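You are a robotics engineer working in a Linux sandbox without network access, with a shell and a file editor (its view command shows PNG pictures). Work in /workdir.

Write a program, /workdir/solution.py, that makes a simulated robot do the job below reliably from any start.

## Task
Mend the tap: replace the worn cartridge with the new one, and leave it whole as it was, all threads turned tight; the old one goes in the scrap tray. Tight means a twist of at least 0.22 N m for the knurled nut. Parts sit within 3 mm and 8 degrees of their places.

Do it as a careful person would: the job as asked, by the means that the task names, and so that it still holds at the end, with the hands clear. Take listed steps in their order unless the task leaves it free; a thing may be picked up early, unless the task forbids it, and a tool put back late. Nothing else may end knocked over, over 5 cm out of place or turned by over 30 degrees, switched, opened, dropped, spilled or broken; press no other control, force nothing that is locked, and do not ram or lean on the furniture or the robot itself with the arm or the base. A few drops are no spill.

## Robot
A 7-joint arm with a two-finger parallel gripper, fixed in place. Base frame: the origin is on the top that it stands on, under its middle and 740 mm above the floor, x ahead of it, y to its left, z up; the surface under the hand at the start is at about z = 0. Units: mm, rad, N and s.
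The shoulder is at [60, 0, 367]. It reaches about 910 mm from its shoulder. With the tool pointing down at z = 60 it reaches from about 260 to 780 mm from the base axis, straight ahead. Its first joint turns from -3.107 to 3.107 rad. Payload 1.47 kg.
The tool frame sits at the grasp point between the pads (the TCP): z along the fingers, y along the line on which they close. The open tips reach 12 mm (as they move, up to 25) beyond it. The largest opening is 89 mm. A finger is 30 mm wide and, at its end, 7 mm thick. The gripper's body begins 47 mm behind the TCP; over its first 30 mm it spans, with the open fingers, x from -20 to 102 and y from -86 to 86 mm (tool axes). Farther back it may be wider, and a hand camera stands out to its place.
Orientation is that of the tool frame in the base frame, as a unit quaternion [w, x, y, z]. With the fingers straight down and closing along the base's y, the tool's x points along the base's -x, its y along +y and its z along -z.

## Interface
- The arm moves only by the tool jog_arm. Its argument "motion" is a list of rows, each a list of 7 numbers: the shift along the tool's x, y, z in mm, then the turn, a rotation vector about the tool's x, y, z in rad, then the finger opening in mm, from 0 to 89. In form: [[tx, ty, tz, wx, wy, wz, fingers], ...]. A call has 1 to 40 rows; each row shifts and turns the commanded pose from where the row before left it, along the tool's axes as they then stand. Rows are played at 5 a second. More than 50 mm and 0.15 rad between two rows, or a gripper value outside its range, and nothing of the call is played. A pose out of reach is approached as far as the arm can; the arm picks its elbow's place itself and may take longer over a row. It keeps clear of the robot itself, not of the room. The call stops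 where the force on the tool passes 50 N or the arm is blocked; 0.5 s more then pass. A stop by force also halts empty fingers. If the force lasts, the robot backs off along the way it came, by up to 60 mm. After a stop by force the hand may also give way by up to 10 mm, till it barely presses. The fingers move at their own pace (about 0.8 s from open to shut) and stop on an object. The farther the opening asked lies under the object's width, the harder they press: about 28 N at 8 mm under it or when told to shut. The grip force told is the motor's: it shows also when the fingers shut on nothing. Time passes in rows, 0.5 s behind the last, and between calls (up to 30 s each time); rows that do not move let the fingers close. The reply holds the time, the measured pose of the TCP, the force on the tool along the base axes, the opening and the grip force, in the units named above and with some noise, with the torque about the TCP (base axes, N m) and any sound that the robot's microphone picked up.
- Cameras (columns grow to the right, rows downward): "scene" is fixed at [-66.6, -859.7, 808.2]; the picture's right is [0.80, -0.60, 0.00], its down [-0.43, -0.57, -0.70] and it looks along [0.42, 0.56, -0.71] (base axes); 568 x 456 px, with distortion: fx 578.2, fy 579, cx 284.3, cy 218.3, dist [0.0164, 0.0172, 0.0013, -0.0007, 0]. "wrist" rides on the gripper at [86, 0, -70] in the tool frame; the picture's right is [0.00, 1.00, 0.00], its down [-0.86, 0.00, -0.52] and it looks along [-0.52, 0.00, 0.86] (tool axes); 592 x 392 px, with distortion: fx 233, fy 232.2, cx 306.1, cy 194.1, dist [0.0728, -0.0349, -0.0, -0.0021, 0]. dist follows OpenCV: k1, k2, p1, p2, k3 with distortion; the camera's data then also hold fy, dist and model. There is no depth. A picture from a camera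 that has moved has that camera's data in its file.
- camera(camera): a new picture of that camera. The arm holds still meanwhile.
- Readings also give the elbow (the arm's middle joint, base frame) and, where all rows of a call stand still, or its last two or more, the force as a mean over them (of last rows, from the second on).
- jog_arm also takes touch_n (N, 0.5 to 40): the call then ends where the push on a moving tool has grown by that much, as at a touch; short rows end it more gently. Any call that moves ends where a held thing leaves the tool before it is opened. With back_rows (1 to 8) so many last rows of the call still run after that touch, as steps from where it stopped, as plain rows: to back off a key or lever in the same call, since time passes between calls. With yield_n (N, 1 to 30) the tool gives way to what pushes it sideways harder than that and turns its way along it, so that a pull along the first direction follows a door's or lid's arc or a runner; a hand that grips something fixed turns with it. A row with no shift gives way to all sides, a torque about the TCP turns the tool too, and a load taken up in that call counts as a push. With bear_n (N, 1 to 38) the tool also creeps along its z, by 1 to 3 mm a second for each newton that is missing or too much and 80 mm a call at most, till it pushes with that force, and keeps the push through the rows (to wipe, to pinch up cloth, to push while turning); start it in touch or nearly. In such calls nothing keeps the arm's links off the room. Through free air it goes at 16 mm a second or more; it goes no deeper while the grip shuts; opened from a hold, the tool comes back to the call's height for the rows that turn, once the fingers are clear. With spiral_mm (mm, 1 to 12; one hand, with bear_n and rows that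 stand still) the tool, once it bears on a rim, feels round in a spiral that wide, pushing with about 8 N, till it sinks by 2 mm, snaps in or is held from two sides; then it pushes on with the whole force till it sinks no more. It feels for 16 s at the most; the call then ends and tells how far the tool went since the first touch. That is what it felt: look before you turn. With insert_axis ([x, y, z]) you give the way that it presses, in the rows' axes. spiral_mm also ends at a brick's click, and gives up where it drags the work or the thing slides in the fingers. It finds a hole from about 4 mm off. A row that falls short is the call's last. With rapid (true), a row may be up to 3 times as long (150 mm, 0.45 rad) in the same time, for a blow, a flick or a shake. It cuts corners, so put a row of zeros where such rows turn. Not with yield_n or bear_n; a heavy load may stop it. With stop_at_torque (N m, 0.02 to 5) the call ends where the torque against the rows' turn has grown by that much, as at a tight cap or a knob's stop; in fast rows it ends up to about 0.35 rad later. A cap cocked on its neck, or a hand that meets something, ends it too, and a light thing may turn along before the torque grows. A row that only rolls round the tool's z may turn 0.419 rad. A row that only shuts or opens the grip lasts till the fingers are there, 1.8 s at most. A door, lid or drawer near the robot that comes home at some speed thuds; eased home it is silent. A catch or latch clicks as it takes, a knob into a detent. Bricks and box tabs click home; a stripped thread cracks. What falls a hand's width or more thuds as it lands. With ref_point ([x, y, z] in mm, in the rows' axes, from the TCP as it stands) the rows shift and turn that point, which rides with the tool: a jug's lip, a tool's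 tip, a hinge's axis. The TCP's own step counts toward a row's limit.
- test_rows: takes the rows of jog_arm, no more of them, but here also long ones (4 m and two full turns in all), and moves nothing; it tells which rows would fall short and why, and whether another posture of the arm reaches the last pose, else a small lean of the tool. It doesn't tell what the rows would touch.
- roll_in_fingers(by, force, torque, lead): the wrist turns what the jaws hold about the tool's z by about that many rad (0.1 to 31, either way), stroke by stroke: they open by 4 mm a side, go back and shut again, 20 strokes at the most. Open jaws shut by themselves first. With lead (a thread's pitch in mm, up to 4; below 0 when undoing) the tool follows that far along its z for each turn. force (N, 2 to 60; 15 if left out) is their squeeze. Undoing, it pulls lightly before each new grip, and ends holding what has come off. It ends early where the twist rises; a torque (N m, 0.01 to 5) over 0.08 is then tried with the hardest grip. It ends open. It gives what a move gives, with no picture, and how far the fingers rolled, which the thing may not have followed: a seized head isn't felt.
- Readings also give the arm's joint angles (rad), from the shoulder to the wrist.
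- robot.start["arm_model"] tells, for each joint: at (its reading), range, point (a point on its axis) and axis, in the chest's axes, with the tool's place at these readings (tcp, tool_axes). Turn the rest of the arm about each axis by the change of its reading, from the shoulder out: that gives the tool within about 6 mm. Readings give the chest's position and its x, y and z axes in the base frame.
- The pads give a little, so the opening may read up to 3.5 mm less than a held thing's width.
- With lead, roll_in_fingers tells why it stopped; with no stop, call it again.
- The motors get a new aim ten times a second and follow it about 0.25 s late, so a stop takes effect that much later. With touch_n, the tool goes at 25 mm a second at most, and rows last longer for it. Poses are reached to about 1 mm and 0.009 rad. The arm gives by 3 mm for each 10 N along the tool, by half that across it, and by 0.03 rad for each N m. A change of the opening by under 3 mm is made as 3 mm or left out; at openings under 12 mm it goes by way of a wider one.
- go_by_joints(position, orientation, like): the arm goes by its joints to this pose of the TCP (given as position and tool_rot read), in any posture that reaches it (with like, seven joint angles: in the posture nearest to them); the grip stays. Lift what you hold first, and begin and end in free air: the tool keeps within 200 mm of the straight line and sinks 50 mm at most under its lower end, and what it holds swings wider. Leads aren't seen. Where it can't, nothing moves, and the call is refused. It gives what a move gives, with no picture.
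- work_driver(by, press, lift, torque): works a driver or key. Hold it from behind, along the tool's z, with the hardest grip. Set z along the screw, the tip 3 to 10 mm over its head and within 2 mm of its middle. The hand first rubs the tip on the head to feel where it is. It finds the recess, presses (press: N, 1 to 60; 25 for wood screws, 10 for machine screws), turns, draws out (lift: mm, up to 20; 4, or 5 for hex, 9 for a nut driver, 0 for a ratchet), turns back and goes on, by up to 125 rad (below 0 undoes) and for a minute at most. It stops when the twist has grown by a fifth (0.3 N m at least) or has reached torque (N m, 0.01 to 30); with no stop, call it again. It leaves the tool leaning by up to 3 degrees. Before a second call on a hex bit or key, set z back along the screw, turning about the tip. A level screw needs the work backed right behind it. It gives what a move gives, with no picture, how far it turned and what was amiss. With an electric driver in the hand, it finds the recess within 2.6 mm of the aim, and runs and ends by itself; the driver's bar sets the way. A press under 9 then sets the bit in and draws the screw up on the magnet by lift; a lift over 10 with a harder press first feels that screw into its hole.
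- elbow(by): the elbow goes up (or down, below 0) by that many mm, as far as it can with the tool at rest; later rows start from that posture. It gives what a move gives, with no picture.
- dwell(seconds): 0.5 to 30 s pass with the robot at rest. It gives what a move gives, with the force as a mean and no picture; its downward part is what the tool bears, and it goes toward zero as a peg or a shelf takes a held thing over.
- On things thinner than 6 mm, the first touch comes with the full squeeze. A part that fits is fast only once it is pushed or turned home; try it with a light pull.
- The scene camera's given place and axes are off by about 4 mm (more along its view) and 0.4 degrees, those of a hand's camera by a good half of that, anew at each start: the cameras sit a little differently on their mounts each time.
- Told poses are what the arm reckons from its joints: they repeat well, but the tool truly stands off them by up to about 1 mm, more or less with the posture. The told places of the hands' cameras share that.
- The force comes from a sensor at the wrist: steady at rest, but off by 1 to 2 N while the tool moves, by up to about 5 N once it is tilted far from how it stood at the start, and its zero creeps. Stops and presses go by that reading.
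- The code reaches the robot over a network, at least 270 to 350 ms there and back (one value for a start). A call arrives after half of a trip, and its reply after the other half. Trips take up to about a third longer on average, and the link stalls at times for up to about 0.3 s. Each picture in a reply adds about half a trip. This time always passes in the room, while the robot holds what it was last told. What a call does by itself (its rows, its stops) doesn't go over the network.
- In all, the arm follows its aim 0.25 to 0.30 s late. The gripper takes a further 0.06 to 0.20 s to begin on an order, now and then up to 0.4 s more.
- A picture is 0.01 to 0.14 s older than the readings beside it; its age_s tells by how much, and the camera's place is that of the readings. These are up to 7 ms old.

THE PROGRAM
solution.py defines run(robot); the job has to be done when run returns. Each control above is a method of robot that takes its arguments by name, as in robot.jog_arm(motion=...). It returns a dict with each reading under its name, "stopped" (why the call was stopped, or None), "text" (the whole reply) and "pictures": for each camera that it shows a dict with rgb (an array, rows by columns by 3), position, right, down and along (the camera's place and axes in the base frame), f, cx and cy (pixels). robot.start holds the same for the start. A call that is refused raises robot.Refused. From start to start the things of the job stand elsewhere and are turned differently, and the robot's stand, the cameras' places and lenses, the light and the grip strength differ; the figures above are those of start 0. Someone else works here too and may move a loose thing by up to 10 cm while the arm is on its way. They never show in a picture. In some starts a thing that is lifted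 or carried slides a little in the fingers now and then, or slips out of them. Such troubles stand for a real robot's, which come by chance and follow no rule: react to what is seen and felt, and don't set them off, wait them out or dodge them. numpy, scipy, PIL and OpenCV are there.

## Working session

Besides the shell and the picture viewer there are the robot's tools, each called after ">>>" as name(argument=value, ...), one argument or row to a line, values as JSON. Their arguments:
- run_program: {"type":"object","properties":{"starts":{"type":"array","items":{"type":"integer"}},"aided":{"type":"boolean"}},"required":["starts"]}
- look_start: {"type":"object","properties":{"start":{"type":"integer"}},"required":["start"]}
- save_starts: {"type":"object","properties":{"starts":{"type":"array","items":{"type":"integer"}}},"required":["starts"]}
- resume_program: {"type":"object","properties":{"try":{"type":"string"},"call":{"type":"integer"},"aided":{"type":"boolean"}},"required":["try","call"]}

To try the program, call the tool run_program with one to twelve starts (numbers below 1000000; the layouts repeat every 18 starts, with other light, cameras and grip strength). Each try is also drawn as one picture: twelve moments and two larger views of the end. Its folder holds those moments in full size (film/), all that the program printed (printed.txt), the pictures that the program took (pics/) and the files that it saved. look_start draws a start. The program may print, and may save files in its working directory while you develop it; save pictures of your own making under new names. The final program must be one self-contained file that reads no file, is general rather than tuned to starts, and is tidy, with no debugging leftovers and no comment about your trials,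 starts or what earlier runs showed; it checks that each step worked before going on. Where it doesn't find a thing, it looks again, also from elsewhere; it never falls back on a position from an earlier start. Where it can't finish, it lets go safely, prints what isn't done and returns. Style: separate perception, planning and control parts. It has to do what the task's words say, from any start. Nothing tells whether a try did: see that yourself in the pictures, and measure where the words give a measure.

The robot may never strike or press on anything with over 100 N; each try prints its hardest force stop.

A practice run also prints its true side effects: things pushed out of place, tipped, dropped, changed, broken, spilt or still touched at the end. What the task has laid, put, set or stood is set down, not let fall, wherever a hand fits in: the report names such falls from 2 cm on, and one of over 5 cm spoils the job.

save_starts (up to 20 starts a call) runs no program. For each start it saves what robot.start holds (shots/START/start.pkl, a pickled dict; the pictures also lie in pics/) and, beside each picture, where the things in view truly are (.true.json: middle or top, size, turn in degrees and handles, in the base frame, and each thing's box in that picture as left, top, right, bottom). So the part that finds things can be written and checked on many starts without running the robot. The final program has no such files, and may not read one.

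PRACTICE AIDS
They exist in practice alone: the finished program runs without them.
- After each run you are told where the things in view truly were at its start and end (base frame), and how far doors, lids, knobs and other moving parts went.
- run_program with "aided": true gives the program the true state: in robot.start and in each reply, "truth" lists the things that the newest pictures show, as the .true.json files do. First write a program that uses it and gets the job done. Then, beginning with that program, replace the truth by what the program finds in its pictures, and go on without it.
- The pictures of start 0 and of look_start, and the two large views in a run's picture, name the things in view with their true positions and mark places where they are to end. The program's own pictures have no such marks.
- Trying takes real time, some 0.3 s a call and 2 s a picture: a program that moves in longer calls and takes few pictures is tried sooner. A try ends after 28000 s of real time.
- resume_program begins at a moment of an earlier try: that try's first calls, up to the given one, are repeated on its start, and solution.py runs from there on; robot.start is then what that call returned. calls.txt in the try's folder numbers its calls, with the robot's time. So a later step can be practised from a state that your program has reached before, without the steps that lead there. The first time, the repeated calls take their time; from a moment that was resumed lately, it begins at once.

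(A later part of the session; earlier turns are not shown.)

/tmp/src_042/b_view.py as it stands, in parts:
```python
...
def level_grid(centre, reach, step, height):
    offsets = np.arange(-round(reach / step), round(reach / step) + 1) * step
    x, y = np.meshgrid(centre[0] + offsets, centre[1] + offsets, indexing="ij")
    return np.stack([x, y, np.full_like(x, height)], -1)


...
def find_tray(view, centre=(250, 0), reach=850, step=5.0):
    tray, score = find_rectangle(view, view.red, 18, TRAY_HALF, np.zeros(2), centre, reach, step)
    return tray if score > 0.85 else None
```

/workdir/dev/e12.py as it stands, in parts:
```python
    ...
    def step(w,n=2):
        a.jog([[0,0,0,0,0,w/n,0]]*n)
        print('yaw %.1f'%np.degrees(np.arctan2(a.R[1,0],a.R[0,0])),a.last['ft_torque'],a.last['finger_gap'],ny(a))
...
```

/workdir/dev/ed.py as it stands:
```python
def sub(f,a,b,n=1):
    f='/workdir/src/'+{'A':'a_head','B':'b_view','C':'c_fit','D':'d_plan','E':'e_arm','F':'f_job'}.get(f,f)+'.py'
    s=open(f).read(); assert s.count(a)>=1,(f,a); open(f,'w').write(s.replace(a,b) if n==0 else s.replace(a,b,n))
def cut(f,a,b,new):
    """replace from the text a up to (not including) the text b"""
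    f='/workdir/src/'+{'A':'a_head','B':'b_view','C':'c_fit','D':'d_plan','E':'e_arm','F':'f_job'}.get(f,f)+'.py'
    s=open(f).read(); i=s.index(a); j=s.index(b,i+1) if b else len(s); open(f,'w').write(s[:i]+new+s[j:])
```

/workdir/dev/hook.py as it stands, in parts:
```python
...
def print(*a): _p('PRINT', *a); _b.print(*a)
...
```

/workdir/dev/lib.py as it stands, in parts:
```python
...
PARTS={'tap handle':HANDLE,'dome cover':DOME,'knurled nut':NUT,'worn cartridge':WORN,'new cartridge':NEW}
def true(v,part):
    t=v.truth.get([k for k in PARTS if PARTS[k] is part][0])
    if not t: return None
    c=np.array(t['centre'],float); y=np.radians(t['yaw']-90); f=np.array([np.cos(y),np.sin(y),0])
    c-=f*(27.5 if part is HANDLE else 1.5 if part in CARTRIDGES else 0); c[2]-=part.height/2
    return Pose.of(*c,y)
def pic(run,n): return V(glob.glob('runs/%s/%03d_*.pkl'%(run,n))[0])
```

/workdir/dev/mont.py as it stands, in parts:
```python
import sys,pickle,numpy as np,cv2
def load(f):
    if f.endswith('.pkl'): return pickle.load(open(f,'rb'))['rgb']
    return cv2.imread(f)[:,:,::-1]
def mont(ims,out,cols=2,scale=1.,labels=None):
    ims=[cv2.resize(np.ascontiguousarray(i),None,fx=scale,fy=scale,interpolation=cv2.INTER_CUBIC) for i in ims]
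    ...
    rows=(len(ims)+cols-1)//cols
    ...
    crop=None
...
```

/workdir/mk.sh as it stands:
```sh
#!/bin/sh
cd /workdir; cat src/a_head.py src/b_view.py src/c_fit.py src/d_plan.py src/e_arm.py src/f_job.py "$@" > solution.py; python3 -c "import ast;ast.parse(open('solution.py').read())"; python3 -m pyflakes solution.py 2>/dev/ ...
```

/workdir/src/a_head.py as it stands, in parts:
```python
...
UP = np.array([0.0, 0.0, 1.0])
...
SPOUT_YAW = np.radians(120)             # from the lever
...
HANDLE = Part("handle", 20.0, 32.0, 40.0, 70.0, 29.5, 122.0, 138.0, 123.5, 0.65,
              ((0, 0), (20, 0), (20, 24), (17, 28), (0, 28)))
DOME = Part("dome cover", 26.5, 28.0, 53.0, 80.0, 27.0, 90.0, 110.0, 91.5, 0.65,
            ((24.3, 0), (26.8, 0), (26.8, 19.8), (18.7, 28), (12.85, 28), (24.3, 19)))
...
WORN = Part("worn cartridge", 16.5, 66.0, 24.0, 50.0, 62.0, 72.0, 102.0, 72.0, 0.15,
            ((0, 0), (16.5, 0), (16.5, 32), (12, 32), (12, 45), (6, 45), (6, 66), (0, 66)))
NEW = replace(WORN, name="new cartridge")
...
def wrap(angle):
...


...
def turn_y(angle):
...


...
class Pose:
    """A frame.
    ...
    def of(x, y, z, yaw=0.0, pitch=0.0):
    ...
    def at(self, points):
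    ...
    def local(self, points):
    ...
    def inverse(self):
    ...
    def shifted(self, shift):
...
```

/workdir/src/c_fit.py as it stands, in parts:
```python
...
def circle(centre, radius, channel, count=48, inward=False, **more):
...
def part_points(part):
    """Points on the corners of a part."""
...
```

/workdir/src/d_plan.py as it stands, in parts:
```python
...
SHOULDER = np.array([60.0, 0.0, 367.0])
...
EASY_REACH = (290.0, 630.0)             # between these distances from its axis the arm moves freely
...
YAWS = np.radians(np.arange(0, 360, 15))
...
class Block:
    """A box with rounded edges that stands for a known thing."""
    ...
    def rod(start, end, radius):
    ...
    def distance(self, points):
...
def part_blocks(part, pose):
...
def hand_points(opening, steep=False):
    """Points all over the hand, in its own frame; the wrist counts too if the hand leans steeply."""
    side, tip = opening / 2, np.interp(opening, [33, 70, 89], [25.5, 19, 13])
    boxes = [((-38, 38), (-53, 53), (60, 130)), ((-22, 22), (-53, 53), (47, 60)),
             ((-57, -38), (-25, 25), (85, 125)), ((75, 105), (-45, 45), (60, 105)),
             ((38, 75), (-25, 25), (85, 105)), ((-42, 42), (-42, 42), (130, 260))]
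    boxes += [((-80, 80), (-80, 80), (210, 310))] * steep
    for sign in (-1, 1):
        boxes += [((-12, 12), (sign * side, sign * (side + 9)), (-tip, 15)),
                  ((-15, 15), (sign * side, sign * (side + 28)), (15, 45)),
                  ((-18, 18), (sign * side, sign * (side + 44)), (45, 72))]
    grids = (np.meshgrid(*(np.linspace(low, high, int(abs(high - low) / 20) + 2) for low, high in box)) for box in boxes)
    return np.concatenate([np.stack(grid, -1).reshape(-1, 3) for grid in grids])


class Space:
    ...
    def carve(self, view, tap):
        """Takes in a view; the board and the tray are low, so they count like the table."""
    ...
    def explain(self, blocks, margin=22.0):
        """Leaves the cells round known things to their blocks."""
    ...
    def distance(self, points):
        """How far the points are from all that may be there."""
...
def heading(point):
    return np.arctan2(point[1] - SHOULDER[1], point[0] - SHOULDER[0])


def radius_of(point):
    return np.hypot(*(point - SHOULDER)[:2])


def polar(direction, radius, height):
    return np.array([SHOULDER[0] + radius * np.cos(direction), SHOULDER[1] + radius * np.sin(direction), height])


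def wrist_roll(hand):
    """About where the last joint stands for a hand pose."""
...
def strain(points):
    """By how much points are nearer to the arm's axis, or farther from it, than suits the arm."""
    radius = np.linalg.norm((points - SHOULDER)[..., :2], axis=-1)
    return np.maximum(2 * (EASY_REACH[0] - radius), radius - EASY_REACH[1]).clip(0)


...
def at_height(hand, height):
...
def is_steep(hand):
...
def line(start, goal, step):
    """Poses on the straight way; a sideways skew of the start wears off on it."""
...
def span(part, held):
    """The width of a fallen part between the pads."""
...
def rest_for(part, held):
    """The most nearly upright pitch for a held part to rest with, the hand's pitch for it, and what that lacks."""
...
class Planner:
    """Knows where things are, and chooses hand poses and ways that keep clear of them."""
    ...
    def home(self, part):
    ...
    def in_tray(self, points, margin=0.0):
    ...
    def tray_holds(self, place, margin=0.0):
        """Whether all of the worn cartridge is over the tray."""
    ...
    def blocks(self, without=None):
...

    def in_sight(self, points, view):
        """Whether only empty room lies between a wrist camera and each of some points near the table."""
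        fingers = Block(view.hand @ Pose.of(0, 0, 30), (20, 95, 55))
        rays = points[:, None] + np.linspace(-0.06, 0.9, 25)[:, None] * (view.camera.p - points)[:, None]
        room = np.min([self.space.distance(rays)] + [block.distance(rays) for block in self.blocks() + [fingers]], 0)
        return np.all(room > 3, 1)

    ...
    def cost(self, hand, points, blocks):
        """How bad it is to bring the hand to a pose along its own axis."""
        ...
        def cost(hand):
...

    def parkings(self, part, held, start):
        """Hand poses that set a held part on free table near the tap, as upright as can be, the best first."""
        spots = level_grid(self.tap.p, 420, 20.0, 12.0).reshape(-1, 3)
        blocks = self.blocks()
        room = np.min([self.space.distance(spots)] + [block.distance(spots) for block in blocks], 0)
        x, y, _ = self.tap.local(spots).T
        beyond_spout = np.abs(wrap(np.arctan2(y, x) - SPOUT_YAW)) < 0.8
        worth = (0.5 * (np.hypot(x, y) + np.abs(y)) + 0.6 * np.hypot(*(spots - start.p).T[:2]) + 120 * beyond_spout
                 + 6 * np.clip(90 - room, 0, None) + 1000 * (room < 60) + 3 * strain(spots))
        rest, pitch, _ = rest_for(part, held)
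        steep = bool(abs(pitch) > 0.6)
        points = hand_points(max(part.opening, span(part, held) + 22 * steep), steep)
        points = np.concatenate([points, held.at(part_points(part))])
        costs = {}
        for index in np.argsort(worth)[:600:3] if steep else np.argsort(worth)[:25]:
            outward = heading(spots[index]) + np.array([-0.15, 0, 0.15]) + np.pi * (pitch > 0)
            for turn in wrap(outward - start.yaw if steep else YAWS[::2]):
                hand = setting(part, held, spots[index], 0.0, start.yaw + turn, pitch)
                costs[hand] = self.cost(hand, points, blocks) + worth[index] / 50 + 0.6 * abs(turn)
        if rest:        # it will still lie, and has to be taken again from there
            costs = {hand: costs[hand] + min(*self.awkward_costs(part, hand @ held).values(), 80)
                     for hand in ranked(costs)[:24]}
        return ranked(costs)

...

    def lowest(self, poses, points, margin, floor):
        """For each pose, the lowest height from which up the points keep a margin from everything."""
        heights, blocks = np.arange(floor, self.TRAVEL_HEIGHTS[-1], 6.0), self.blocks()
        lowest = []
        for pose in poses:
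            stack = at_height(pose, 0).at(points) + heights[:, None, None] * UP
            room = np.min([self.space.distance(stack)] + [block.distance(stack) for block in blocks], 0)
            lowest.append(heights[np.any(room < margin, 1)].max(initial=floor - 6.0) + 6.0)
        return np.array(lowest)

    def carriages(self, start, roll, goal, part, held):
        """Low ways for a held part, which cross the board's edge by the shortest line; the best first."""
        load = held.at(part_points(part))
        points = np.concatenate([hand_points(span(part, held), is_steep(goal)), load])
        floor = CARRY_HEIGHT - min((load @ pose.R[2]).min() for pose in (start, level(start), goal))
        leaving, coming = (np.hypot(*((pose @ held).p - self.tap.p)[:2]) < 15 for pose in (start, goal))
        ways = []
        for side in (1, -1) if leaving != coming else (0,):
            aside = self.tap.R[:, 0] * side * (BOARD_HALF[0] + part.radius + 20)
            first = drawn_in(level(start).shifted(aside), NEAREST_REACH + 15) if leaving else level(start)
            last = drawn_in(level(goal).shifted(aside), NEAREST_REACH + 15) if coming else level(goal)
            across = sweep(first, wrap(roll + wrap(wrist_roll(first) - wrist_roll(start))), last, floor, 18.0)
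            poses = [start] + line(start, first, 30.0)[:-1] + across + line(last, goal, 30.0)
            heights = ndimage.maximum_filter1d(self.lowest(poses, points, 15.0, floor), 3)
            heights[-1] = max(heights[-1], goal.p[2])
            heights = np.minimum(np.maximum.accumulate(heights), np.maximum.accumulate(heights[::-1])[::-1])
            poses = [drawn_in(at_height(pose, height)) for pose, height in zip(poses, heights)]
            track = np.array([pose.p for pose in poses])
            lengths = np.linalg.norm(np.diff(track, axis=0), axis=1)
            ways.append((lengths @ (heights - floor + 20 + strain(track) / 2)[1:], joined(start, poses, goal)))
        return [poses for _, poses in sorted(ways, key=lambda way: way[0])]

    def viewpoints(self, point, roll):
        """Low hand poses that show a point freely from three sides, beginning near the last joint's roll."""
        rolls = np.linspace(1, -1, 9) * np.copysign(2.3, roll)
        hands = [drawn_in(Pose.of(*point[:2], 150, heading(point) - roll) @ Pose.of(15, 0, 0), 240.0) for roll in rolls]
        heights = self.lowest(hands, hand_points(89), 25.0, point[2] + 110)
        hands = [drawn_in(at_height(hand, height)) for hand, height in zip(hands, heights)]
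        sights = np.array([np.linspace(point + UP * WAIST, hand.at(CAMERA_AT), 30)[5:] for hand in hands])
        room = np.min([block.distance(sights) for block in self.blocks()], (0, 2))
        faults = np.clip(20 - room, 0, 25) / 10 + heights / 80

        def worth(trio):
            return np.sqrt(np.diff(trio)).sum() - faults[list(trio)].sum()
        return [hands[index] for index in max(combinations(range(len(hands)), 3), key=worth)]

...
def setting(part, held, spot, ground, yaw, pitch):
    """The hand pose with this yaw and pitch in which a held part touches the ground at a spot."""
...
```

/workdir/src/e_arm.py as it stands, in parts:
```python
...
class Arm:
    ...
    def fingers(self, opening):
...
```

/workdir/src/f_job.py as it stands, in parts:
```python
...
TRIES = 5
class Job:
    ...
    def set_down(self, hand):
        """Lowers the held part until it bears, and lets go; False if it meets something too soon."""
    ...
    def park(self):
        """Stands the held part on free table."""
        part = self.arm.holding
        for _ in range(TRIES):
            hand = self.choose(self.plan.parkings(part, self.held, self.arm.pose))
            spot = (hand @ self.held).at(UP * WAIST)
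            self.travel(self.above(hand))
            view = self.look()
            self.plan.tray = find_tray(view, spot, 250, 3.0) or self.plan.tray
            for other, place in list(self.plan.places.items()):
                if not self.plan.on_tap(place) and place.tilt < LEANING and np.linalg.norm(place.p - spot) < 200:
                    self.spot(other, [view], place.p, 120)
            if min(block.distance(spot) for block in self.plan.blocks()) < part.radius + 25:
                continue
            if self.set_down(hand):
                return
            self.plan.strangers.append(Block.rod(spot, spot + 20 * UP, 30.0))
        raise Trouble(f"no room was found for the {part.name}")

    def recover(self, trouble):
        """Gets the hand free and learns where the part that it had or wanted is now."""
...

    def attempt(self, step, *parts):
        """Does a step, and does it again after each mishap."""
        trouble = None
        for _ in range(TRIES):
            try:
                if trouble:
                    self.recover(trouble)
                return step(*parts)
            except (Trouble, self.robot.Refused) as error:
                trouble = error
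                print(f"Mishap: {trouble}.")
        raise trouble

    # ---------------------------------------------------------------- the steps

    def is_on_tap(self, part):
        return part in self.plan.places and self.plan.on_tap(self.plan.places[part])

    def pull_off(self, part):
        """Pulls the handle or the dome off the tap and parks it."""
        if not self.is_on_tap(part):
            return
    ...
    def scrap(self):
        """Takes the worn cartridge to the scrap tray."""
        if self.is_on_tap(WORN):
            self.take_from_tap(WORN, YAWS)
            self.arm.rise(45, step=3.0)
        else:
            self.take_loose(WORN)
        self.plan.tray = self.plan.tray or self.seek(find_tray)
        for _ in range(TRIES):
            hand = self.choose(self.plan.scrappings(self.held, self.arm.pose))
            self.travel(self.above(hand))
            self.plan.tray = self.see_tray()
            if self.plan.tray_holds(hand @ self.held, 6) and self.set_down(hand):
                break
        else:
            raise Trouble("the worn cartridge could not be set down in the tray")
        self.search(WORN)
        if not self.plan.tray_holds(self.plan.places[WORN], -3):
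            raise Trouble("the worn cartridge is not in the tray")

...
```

View /tmp/m.png

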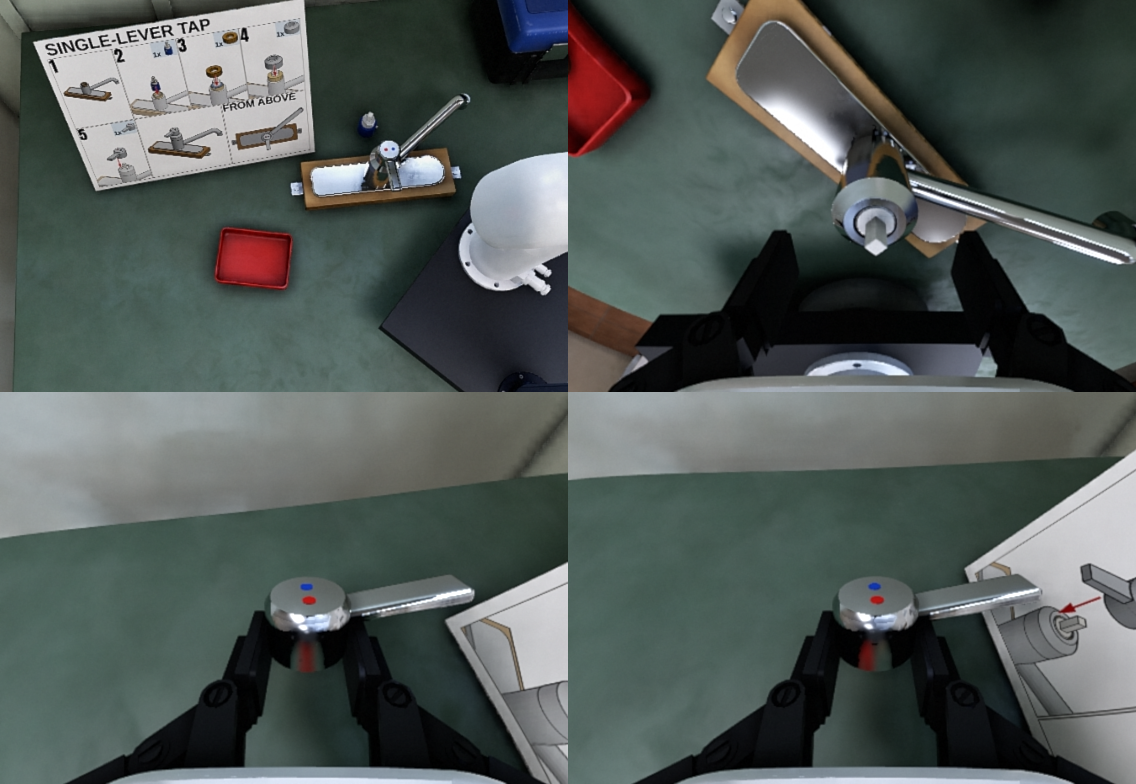

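```bash
cd /workdir; cat >> dev/lib.py <<'E'
def planner(run,upto,tray=None):
    P=Planner(); d=pic(run,upto).d; P.tap=Pose(*d['tap'])
    P.places={p:Pose(*d['places'][p.name]) for p in PARTS.values() if p.name in d['places']}
    P.tray=tray or find_tray(pic(run,1))
    for n in range(1,upto):
        v=pic(run,n)
        if n==1 or v.hand.p[2]>130: P.space.carve(v,P.tap)
        if n==6: P.space.explain(P.blocks()+[b for p in (HANDLE,DOME) for b in part_blocks(p,P.home(p))]+part_blocks(NEW,true(pic(run,1),NEW) or true(pic(run,2),NEW)))
    P.space.explain(P.blocks())
    return P
def topmap(P,marks=(),z=(12,120,240)):
    g=level_grid((300,0),620,4.0,0); im=np.full(g.shape,255,np.uint8)
    for k,h in enumerate(z): im[P.space.distance(g+UP*h)<0]=200-70*k
    im[np.min([b.distance(g+UP*12) for b in P.blocks()],0)<0]=(200,120,40)
    im=np.ascontiguousarray(cv2.resize(im,None,fx=2,fy=2,interpolation=0))
    px=lambda p:(int((p[1]+620)/2),int((p[0]-300+620)/2))
    cv2.circle(im,px(SHOULDER),6,(0,0,0),2)
    for i,h in enumerate(marks): cv2.line(im,px(h.p),px(h.at(UP*247)),(255,0,0) if i==0 else (0,0,255),1); cv2.circle(im,px(h.p),3,(255,0,0) if i==0 else (0,0,255),-1)
    return im[::-1,::-1].copy()
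E
cat > dev/t26.py <<'E'
exec(open('dev/lib.py').read())
run='048_start243'; P=planner(run,58); d=pic(run,58).d; held=Pose(*d['held']); start=Pose.of(438.6,-159.5,90,np.radians(83))
t=time.time(); hs=P.parkings(HANDLE,held,start); print(len(hs),time.time()-t)
pts=hand_points(70,True)
for h in hs[:8]: print(h.p,round(np.degrees(h.yaw)),round(P.cost(h,pts,P.blocks()),1))
mont([topmap(P,hs[:25])],'/tmp/m.png',1,1)
E
python3 dev/t26.py
```

```text
216 2.373135566711426
[658.21 392.29  17.94] 24 27.1
[539.34 390.11  17.94] 30 63.0
[678.07 392.61  17.94] 24 57.0
[659.94 389.13  17.94] 33 66.6
[543.84 384.51  17.94] 47 107.9
[539.04 370.63  17.94] 29 113.0
[598.45 371.78  17.94] 26 112.1
[541.38 387.15  17.94] 39 119.5
```

View /tmp/m.png

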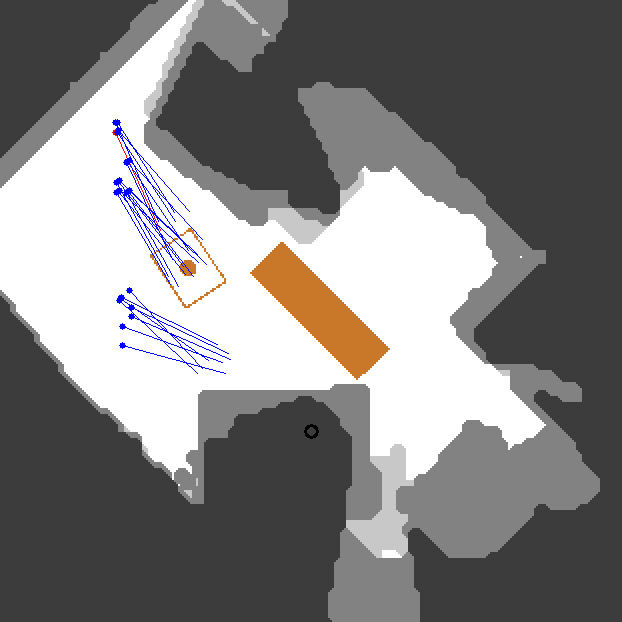

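```bash
cd /workdir; cat > /tmp/e6.py <<'E'
exec(open('/workdir/dev/ed.py').read())
cut('D','''    def parkings(''','''        if rest:        # it will still lie''','''    def free_spots(self, start, steep):
        """Points of free table, with a cost that is low near the tap and near start, and where there is much room."""
        spots = level_grid(SHOULDER, 720, 20.0, 12.0).reshape(-1, 3)
        spots = spots[self.room(spots) > 50]
        x, y, _ = self.tap.local(spots).T
        beyond_spout = np.abs(wrap(np.arctan2(y, x) - SPOUT_YAW)) < 0.8
        directions, radii = heading(spots.T), radius_of(spots)
        shares = np.linspace(0, 1, 15)[:, None]
        ways = polar(directions + shares * wrap(heading(start.p) - directions), radii + shares * (radius_of(start.p) - radii), 130)
        wrists = polar(directions, radii - 215, 135) if steep else spots
        costs = (0.5 * (np.hypot(x, y) + np.abs(y)) + 0.6 * np.hypot(*(spots - start.p).T[:2]) + 120 * beyond_spout
                 + 5 * (70 - self.space.distance(ways).min(0)).clip(0) + 3 * strain(wrists)
                 + 6 * (90 - self.room(spots)).clip(0) + 1000 * (self.room(spots) < 60)
                 + 8 * steep * (130 - self.room(wrists)).clip(0))
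        return [(spots[index], costs[index] / 50) for index in np.argsort(costs)]

    def parkings(self, part, held, start):
        """Hand poses that set a held part on free table, as upright as can be, the best first."""
        rest, pitch, _ = rest_for(part, held)
        steep = bool(pitch < -0.6)
        points = hand_points(max(part.opening, span(part, held) + 22 * steep), steep)
        points, blocks = np.concatenate([points, held.at(part_points(part))]), self.blocks()
        costs = {}
        for spot, cost in self.free_spots(start, steep)[:80 if steep else 25]:
            for turn in wrap(heading(spot) + np.array([-0.15, 0, 0.15]) - start.yaw if steep else YAWS[::2]):
                hand = setting(part, held, spot, 0.0, start.yaw + turn, pitch)
                costs[hand] = self.cost(hand, points, blocks) + cost + 0.6 * abs(turn)
''')
sub('D','''    return np.hypot(*(point - SHOULDER)[:2])''','''    return np.linalg.norm((point - SHOULDER)[..., :2], axis=-1)''')
sub('D','''    return np.arctan2(point[1] - SHOULDER[1], point[0] - SHOULDER[0])''','''    return np.arctan2(point[..., 1] - SHOULDER[1], point[..., 0] - SHOULDER[0])''')
sub('D','heading(spots.T)','heading(spots)')
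sub('D','''    return np.array([SHOULDER[0] + radius * np.cos(direction), SHOULDER[1] + radius * np.sin(direction), height])''',
'''    x, y = SHOULDER[0] + radius * np.cos(direction), SHOULDER[1] + radius * np.sin(direction)
    return np.stack([x, y, np.full_like(x, height)], -1)''')
sub('D','''    radius = np.linalg.norm((points - SHOULDER)[..., :2], axis=-1)
    return np.maximum(2 * (EASY_REACH[0] - radius), radius - EASY_REACH[1]).clip(0)''','''    return np.maximum(2 * (EASY_REACH[0] - radius_of(points)), radius_of(points) - EASY_REACH[1]).clip(0)''')
sub('D','''    def in_sight(self''','''    def room(self, points):
        """How far points are from all that is known or may be there."""
        return np.min([self.space.distance(points)] + [block.distance(points) for block in self.blocks()], 0)

    def in_sight(self''')
sub('D','''        room = np.min([self.space.distance(rays)] + [block.distance(rays) for block in self.blocks() + [fingers]], 0)
        return np.all(room > 3, 1)''','''        return np.all(np.minimum(self.room(rays), fingers.distance(rays)) > 3, 1)''')
cut('D','''        heights, blocks = np.arange(floor''','''    def carriages(''','''        heights = np.arange(floor, self.TRAVEL_HEIGHTS[-1], 6.0)
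        stacks = (at_height(pose, 0).at(points) + heights[:, None, None] * UP for pose in poses)
        return np.array([heights[np.any(self.room(stack) < margin, 1)].max(initial=floor - 6.0) + 6.0 for stack in stacks])

''')
sub('D','''[((-80, 80), (-80, 80), (210, 310))] * steep''','''[((-80, 80), (-105, 105), (210, 310))] * steep''')
# the tray check and the number of tries
sub('F','''        if not self.plan.tray_holds(self.plan.places[WORN], -3):''','''        if not self.plan.in_tray(self.plan.places[WORN].at(UP * 25), 6):''')
cut('F','''    def attempt(self''','''    # ---------------------------------------------------------------- the steps''','''    def attempt(self, step, *parts):
        """Does a step, and does it again after each mishap; a slip counts less, since it comes by chance."""
        trouble, failures = None, 0.0
        while failures < TRIES:
            try:
                if trouble:
                    self.recover(trouble)
                return step(*parts)
            except (Trouble, self.robot.Refused) as error:
                trouble = error
                failures += 0.25 if isinstance(trouble, Dropped) else 1.0
                print(f"Mishap: {trouble}.")
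        raise trouble

''')
sub('F','''            if min(block.distance(spot) for block in self.plan.blocks()) < part.radius + 25:
                continue
            if self.set_down(hand):
                return
            self.plan.strangers.append(Block.rod(spot, spot + 20 * UP, 30.0))
''','''            if min(block.distance(spot) for block in self.plan.blocks()) < 45:
                continue
            if self.set_down(hand):
                return
            self.plan.strangers.append(Block.rod(spot, spot + 20 * UP, 30.0))
''')
E
python3 /tmp/e6.py; python3 dev/t26.py; cat > dev/t27.py <<'E'
exec(open('dev/lib.py').read())
ims=[]
for s in (231,237,238,239,240,241,242,244,245,246,247):
    run='048_start%d'%s; n=int(sorted(glob.glob('runs/%s/*see_lug*'%run))[0].split('/')[-1][:3]); P=planner(run,n)
    P.places.pop(NEW,None); start=Pose.of(*P.tap.at([90,40,80]),0.3)
    held=Pose.of(0,0,0,0,0.52).inverse()@Pose(np.array([-17,0,-18.]),turn_y(np.pi/2))
    t=time.time(); hs=P.parkings(NEW,held,start); pts=hand_points(55,True)
    w=P.carriages(start,wrist_roll(start),hs[0].shifted(UP*42),NEW,held)[0]
    print(s,len(hs),'%.1fs'%(time.time()-t),[(round(radius_of(h.p)),round(P.cost(h,pts,P.blocks()))) for h in hs[:4]],'peak',round(max(q.p[2] for q in w)))
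    ims.append(topmap(P,hs[:12]))
mont(ims,'/tmp/m.png',4,0.55)
E
python3 dev/t27.py
```

```text
210 2.5345559120178223
[423.07 502.93  17.94] 45 0.0
[403.52 502.5   17.94] 47 0.3
[422.76 483.25  17.94] 44 0.3
[442.66 503.35  17.94] 44 0.0
[403.83 522.21  17.94] 48 0.0
[406.32 500.23  17.94] 55 0.7
[387.19 519.66  17.94] 58 0.3
[384.29 521.8   17.94] 49 0.2
231 240 5.6s [(682, 0), (663, 1), (682, 0), (702, 0)] peak 80
237 240 6.5s [(627, 0), (627, 0), (625, 0), (625, 0)] peak 86
238 236 6.8s [(592, 1), (579, 2), (590, 3), (592, 5)] peak 158
239 240 5.7s [(643, 1), (622, 2), (642, 1), (663, 0)] peak 86
240 240 7.0s [(642, 2), (614, 2), (637, 2), (637, 3)] peak 254
241 238 6.4s [(562, 9), (576, 7), (548, 16), (562, 13)] peak 86
242 240 4.8s [(676, 1), (653, 1), (700, 0), (676, 1)] peak 80
244 240 7.1s [(598, 0), (594, 0), (579, 1), (577, 1)] peak 86
245 236 6.0s [(676, 1), (662, 2), (648, 1), (633, 0)] peak 80
246 208 7.4s [(504, 16), (523, 37), (486, 52), (523, 55)] peak 248
247 159 6.6s [(582, 25), (594, 4), (579, 27), (549, 32)] peak 230
```

View /tmp/m.png

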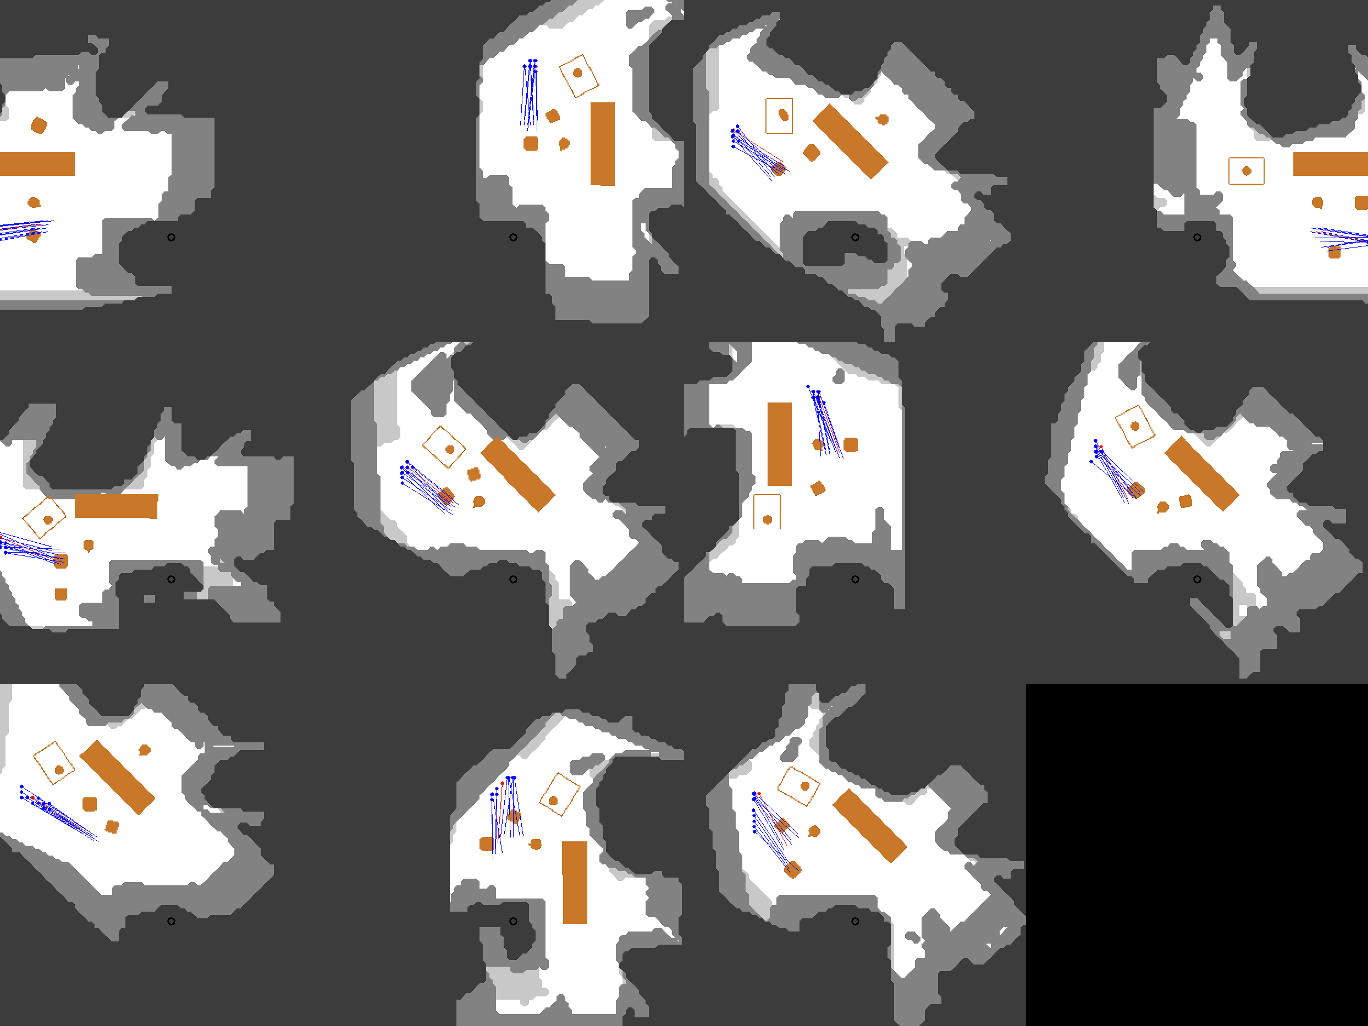

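```bash
cd /workdir; cat > /tmp/e7.py <<'E'
exec(open('/workdir/dev/ed.py').read())
cut('D','''    def lowest(''','''    def carriages(''','''    def lowest(self, hand, opening, margin, floor, load=np.zeros((0, 3))):
        """The lowest height from which up a hand pose, and what it carries, keeps a margin from everything."""
        heights = np.arange(floor, self.TRAVEL_HEIGHTS[-1], 6.0)
        points = at_height(hand, 0).at(np.concatenate([hand_points(opening, is_steep(hand)), load]))
        blocked = np.any(self.room(points + heights[:, None, None] * UP) < margin, 1)
        return heights[blocked].max(initial=floor - 6.0) + 6.0

''')
sub('D','''        points = np.concatenate([hand_points(span(part, held), is_steep(goal)), load])
''','')
sub('D','''self.lowest(poses, points, 15.0, floor), 3)''','''[self.lowest(pose, span(part, held), 15.0, floor, load) for pose in poses], 3)''')
sub('D','''heights = self.lowest(hands, hand_points(89), 25.0, point[2] + 110)''','''heights = np.array([self.lowest(hand, 89, 25.0, point[2] + 110) for hand in hands])''')
sub('D','+ 3 * strain(wrists)','+ 3 * np.maximum(strain(spots), strain(wrists))')
E
python3 /tmp/e7.py; python3 dev/t27.py; ./mk.sh dev/hook.py
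```

```text
231 240 4.9s [(663, 1), (643, 2), (662, 2), (682, 0)] peak 80
237 240 5.2s [(625, 0), (627, 0), (625, 0), (627, 0)] peak 86
238 236 5.0s [(592, 1), (579, 2), (590, 3), (592, 5)] peak 158
239 240 4.5s [(622, 2), (623, 3), (643, 1), (622, 2)] peak 86
240 240 5.6s [(614, 2), (642, 2), (618, 5), (637, 2)] peak 248
241 238 5.5s [(562, 9), (576, 7), (548, 16), (562, 13)] peak 86
242 240 4.3s [(653, 1), (676, 1), (657, 2), (676, 1)] peak 80
244 240 5.5s [(598, 0), (594, 0), (579, 1), (577, 1)] peak 86
245 240 4.3s [(619, 1), (633, 0), (620, 2), (605, 3)] peak 86
246 208 5.1s [(504, 16), (523, 37), (486, 52), (523, 55)] peak 248
247 156 4.3s [(582, 25), (594, 4), (579, 27), (549, 32)] peak 230
```

>>> run_program(
  starts=[238,243,248,249,250,251,252,253,254,255,256,257],
  aided=true,
)

```text
start 238: the program ran to its end; ended at 709 s after 238 calls; force stops 0; side effects: none; picture: runs/049_start238/film.png
truly, at the start (base frame, mm): new cartridge middle [272.0, 160.0, 33.0], turned -128.0 degrees; dome cover middle [407.0, 18.0, 104.0], turned -135.0 degrees; tap handle middle [387.0, 37.0, 138.0], turned -135.0 degrees; scrap top [496.0, 285.0, 4.0], turned -172.0 degrees; tool box lid middle [282.0, -494.0, 167.0], turned to -0.0 degrees (shut 0.0, open 105.0)
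truly, at the end (base frame, mm): dome cover middle [407.0, 18.0, 104.0], turned 180.0 degrees; tap handle middle [388.0, 38.0, 138.0], turned -137.0 degrees; worn cartridge middle [498.0, 275.0, 37.0], turned -105.0 degrees; scrap top [496.0, 285.0, 4.0], turned -172.0 degrees; scrap tray middle [496.0, 285.0, 13.0], turned -172.0 degrees; tap leaflet middle [736.0, 105.0, 133.0], turned -123.0 degrees
truly, parts that move: tool box lid turns from 0 (shut) to 105 (open) degrees: -0 at the start, -0 to -0 on the way, -0 at the end
The tap is mended.
t 709.2 looks 55 cpu 64

start 243: the program ran to its end; ended at 776 s after 257 calls; force stops 0; side effects: none; picture: runs/049_start243/film.png
truly, at the start (base frame, mm): new cartridge middle [377.0, -91.0, 33.0], turned -75.0 degrees; dome cover middle [301.0, -18.0, 104.0], turned -135.0 degrees; tap handle middle [281.0, 2.0, 138.0], turned -135.0 degrees; scrap top [382.0, 246.0, 4.0], turned -147.0 degrees; tool box lid middle [176.0, -530.0, 167.0], turned to -0.0 degrees (shut 0.0, open 105.0)
truly, at the end (base frame, mm): dome cover middle [301.0, -18.0, 104.0], turned 165.0 degrees; tap handle middle [281.0, 2.0, 138.0], turned -135.0 degrees; worn cartridge middle [390.0, 249.0, 37.0], turned -140.0 degrees; scrap top [382.0, 246.0, 4.0], turned -147.0 degrees; scrap tray middle [382.0, 246.0, 13.0], turned -147.0 degrees; tap leaflet middle [636.0, 108.0, 133.0], turned -130.0 degrees
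truly, parts that move: tool box lid turns from 0 (shut) to 105 (open) degrees: -0 at the start, -0 to -0 on the way, -0 at the end
Mishap: the handle slipped out of the fingers.
The tap is mended.
t 775.5 looks 58 cpu 76

start 248: the program ran to its end; ended at 715 s after 246 calls; force stops 0; side effects: none; picture: runs/049_start248/film.png
truly, at the start (base frame, mm): new cartridge middle [278.0, -158.0, 33.0], turned 60.0 degrees; dome cover middle [442.0, -18.0, 104.0], turned -135.0 degrees; tap handle middle [423.0, 2.0, 138.0], turned -135.0 degrees; scrap top [680.0, 165.0, 4.0], turned -119.0 degrees
truly, at the end (base frame, mm): dome cover middle [442.0, -18.0, 104.0], turned -166.0 degrees; tap handle middle [423.0, 2.0, 139.0], turned -135.0 degrees; worn cartridge middle [671.0, 182.0, 37.0], turned 16.0 degrees; scrap top [680.0, 165.0, 4.0], turned -119.0 degrees; tap leaflet middle [794.0, -3.0, 133.0], turned -131.0 degrees; scrap tray middle [680.0, 165.0, 13.0], turned -119.0 degrees
truly, parts that move: tool box lid turns from 0 (shut) to 105 (open) degrees: -0 at the start, -0 to -0 on the way, -0 at the end
The tap is mended.
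t 714.4 looks 55 cpu 65

start 249: the program ran to its end; ended at 1094 s after 389 calls; force stops 0; side effects: none; picture: runs/049_start249/film.png
truly, at the start (base frame, mm): new cartridge middle [177.0, 298.0, 33.0], turned 72.0 degrees; dome cover middle [325.0, 500.0, 104.0], turned -90.0 degrees; tap handle middle [298.0, 500.0, 138.0], turned -90.0 degrees; scrap top [219.0, 761.0, 4.0], turned -90.0 degrees
truly, at the end (base frame, mm): dome cover middle [325.0, 500.0, 104.0], turned -106.0 degrees; tap handle middle [298.0, 500.0, 138.0], turned -91.0 degrees; worn cartridge middle [210.0, 723.0, 37.0], turned -87.0 degrees; scrap top [219.0, 761.0, 4.0], turned -90.0 degrees; scrap tray middle [219.0, 761.0, 13.0], turned -90.0 degrees; tap leaflet middle [528.0, 814.0, 133.0], turned -74.0 degrees
Mishap: the new cartridge slipped out of the fingers.
Mishap: the handle slipped out of the fingers.
The tap is mended.
t 1093.6 looks 87 cpu 129

start 250: the program ran to its end; ended at 730 s after 249 calls; force stops 1, the hardest at 54 N; side effects: none; picture: runs/049_start250/film.png
truly, at the start (base frame, mm): new cartridge middle [210.0, -112.0, 33.0], turned -170.0 degrees; dome cover middle [442.0, -18.0, 104.0], turned -135.0 degrees; tap handle middle [423.0, 2.0, 138.0], turned -135.0 degrees; scrap top [657.0, 234.0, 4.0], turned -133.0 degrees; tap leaflet middle [728.0, -12.0, 133.0], turned -124.0 degrees
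truly, at the end (base frame, mm): dome cover middle [442.0, -18.0, 104.0], turned -150.0 degrees; tap handle middle [422.0, 1.0, 138.0], turned -134.0 degrees; worn cartridge middle [654.0, 234.0, 37.0], turned -44.0 degrees; scrap top [657.0, 234.0, 4.0], turned -133.0 degrees; tap leaflet middle [728.0, -12.0, 133.0], turned -124.0 degrees; scrap tray middle [657.0, 234.0, 13.0], turned -133.0 degrees
truly, parts that move: tool box lid turns from 0 (shut) to 105 (open) degrees: -0 at the start, -0 to -0 on the way, -0 at the end
The tap is mended.
t 729.4 looks 56 cpu 69

start 251: the program ran to its end; ended at 931 s after 326 calls; force stops 1, the hardest at 50 N; side effects: none; picture: runs/049_start251/film.png
truly, at the start (base frame, mm): new cartridge middle [267.0, -130.0, 33.0], turned -71.0 degrees; dome cover middle [407.0, 88.0, 104.0], turned -135.0 degrees; tap handle middle [387.0, 108.0, 138.0], turned -135.0 degrees; scrap top [534.0, 368.0, 4.0], turned -140.0 degrees; tool box lid middle [282.0, -423.0, 167.0], turned to -0.0 degrees (shut 0.0, open 105.0); tool box middle [283.0, -424.0, 62.0], turned -135.0 degrees
truly, at the end (base frame, mm): dome cover middle [407.0, 88.0, 104.0], turned -144.0 degrees; tap handle middle [387.0, 108.0, 138.0], turned -136.0 degrees; worn cartridge middle [544.0, 381.0, 37.0], turned -108.0 degrees; scrap top [534.0, 368.0, 4.0], turned -140.0 degrees; tap leaflet middle [742.0, 127.0, 133.0], turned -133.0 degrees; scrap tray middle [534.0, 368.0, 13.0], turned -140.0 degrees
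truly, parts that move: tool box lid turns from 0 (shut) to 105 (open) degrees: -0 at the start, -0 to -0 on the way, -0 at the end
Mishap: the handle slipped out of the fingers.
Mishap: the worn cartridge slipped out of the fingers.
Mishap: the new cartridge slipped out of the fingers.
The tap is mended.
t 930.9 looks 75 cpu 86

start 252: the program ran to its end; ended at 784 s after 270 calls; force stops 0; side effects: none; picture: runs/049_start252/film.png
truly, at the start (base frame, mm): new cartridge middle [476.0, -621.0, 33.0], turned 119.0 degrees; dome cover middle [325.0, -500.0, 104.0], turned -90.0 degrees; tap handle middle [298.0, -500.0, 138.0], turned -90.0 degrees; scrap top [282.0, -183.0, 4.0], turned -122.0 degrees; tap leaflet middle [532.0, -188.0, 133.0], turned -88.0 degrees; scrap tray middle [282.0, -183.0, 13.0], turned -122.0 degrees
truly, at the end (base frame, mm): dome cover middle [325.0, -500.0, 104.0], turned -106.0 degrees; tap handle middle [298.0, -500.0, 138.0], turned -90.0 degrees; worn cartridge middle [274.0, -205.0, 37.0], turned -94.0 degrees; scrap top [282.0, -183.0, 4.0], turned -122.0 degrees; scrap tray middle [282.0, -183.0, 13.0], turned -122.0 degrees; tap leaflet middle [532.0, -188.0, 133.0], turned -88.0 degrees
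truly, parts that move: tool box lid turns from 0 (shut) to 105 (open) degrees: -0 at the start, -0 to -0 on the way, -0 at the end
The tap is mended.
t 784.3 looks 62 cpu 73

start 253: the program ran to its end; ended at 710 s after 239 calls; force stops 0; side effects: none; picture: runs/049_start253/film.png
truly, at the start (base frame, mm): new cartridge middle [47.0, -221.0, 33.0], turned -10.0 degrees; dome cover middle [200.0, -325.0, 104.0], turned 180.0 degrees; tap handle middle [200.0, -298.0, 138.0], turned 180.0 degrees; scrap top [375.0, -216.0, 4.0], turned 146.0 degrees; tap leaflet middle [293.0, -514.0, 133.0], turned -177.0 degrees; tool box lid middle [-250.0, -599.0, 167.0], turned to -0.0 degrees (shut 0.0, open 105.0)
truly, at the end (base frame, mm): dome cover middle [200.0, -325.0, 104.0], turned 0.0 degrees; tap handle middle [200.0, -298.0, 138.0], turned 180.0 degrees; worn cartridge middle [364.0, -207.0, 37.0], turned -166.0 degrees; scrap top [375.0, -216.0, 4.0], turned 146.0 degrees; tap leaflet middle [293.0, -514.0, 133.0], turned -177.0 degrees; scrap tray middle [375.0, -216.0, 13.0], turned 146.0 degrees
truly, parts that move: tool box lid turns from 0 (shut) to 105 (open) degrees: -0 at the start, -0 to -0 on the way, -0 at the end
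The tap is mended.
t 709.7 looks 55 cpu 68

start 254: the program ran to its end; ended at 753 s after 259 calls; force stops 0; side effects: none; picture: runs/049_start254/film.png
truly, at the start (base frame, mm): new cartridge middle [366.0, 421.0, 33.0], turned -74.0 degrees; dome cover middle [442.0, 265.0, 104.0], turned -135.0 degrees; tap handle middle [423.0, 285.0, 138.0], turned -135.0 degrees; scrap top [560.0, 487.0, 4.0], turned -163.0 degrees; tool box lid middle [318.0, -247.0, 167.0], turned to -0.0 degrees (shut 0.0, open 105.0); tool box middle [318.0, -247.0, 62.0], turned -135.0 degrees
truly, at the end (base frame, mm): dome cover middle [442.0, 265.0, 104.0], turned -44.0 degrees; tap handle middle [423.0, 285.0, 138.0], turned -136.0 degrees; worn cartridge middle [546.0, 501.0, 37.0], turned -148.0 degrees; scrap top [560.0, 487.0, 4.0], turned -163.0 degrees; tap leaflet middle [649.0, 236.0, 133.0], turned -131.0 degrees; scrap tray middle [560.0, 487.0, 13.0], turned -163.0 degrees
truly, parts that move: tool box lid turns from 0 (shut) to 105 (open) degrees: -0 at the start, -0 to -0 on the way, -0 at the end
The tap is mended.
t 753.0 looks 58 cpu 71

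start 255: the program ran to its end; ended at 1025 s after 378 calls; force stops 0; side effects: none; picture: runs/049_start255/film.png
truly, at the start (base frame, mm): new cartridge middle [480.0, -446.0, 33.0], turned -35.0 degrees; dome cover middle [400.0, -325.0, 104.0], turned 180.0 degrees; tap handle middle [400.0, -298.0, 138.0], turned 180.0 degrees; scrap top [640.0, -244.0, 4.0], turned -151.0 degrees; scrap tray middle [640.0, -244.0, 13.0], turned -151.0 degrees
truly, at the end (base frame, mm): dome cover middle [400.0, -325.0, 104.0], turned 151.0 degrees; tap handle middle [400.0, -298.0, 138.0], turned 179.0 degrees; worn cartridge middle [664.0, -229.0, 37.0], turned -174.0 degrees; scrap top [640.0, -244.0, 4.0], turned -151.0 degrees; scrap tray middle [640.0, -244.0, 13.0], turned -151.0 degrees; tap leaflet middle [628.0, -606.0, 133.0], turned -179.0 degrees
Mishap: the handle slipped out of the fingers.
Mishap: the handle slipped out of the fingers.
Mishap: the handle slipped out of the fingers.
The tap is mended.
t 1024.4 looks 91 cpu 131

start 256: the program ran to its end; ended at 782 s after 257 calls; force stops 0; side effects: none; picture: runs/049_start256/film.png
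truly, at the start (base frame, mm): new cartridge middle [272.0, 160.0, 33.0], turned -128.0 degrees; dome cover middle [407.0, 18.0, 104.0], turned -135.0 degrees; tap handle middle [387.0, 37.0, 138.0], turned -135.0 degrees; scrap top [496.0, 285.0, 4.0], turned -172.0 degrees; scrap tray middle [496.0, 285.0, 13.0], turned -172.0 degrees
truly, at the end (base frame, mm): dome cover middle [407.0, 18.0, 104.0], turned -165.0 degrees; tap handle middle [387.0, 37.0, 138.0], turned -135.0 degrees; worn cartridge middle [499.0, 285.0, 37.0], turned -105.0 degrees; scrap top [496.0, 285.0, 4.0], turned -172.0 degrees; scrap tray middle [496.0, 285.0, 13.0], turned -172.0 degrees; tap leaflet middle [736.0, 105.0, 133.0], turned -123.0 degrees
truly, parts that move: tool box lid turns from 0 (shut) to 105 (open) degrees: -0 at the start, -0 to -0 on the way, -0 at the end
The tap is mended.
t 782.0 looks 61 cpu 75

start 257: the program ran to its end; ended at 736 s after 253 calls; force stops 0; side effects: none; picture: runs/049_start257/film.png
truly, at the start (base frame, mm): new cartridge middle [117.0, -524.0, 33.0], turned 123.0 degrees; dome cover middle [325.0, -500.0, 104.0], turned -90.0 degrees; tap handle middle [298.0, -500.0, 138.0], turned -90.0 degrees; scrap top [286.0, -171.0, 4.0], turned -87.0 degrees; tap leaflet middle [550.0, -388.0, 133.0], turned -74.0 degrees; scrap tray middle [286.0, -171.0, 13.0], turned -87.0 degrees
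truly, at the end (base frame, mm): dome cover middle [325.0, -500.0, 104.0], turned -75.0 degrees; tap handle middle [298.0, -500.0, 138.0], turned -91.0 degrees; worn cartridge middle [287.0, -169.0, 37.0], turned -90.0 degrees; scrap top [286.0, -171.0, 4.0], turned -87.0 degrees; tap leaflet middle [550.0, -388.0, 133.0], turned -74.0 degrees; scrap tray middle [286.0, -171.0, 13.0], turned -87.0 degrees
The tap is mended.
t 735.8 looks 57 cpu 70
```

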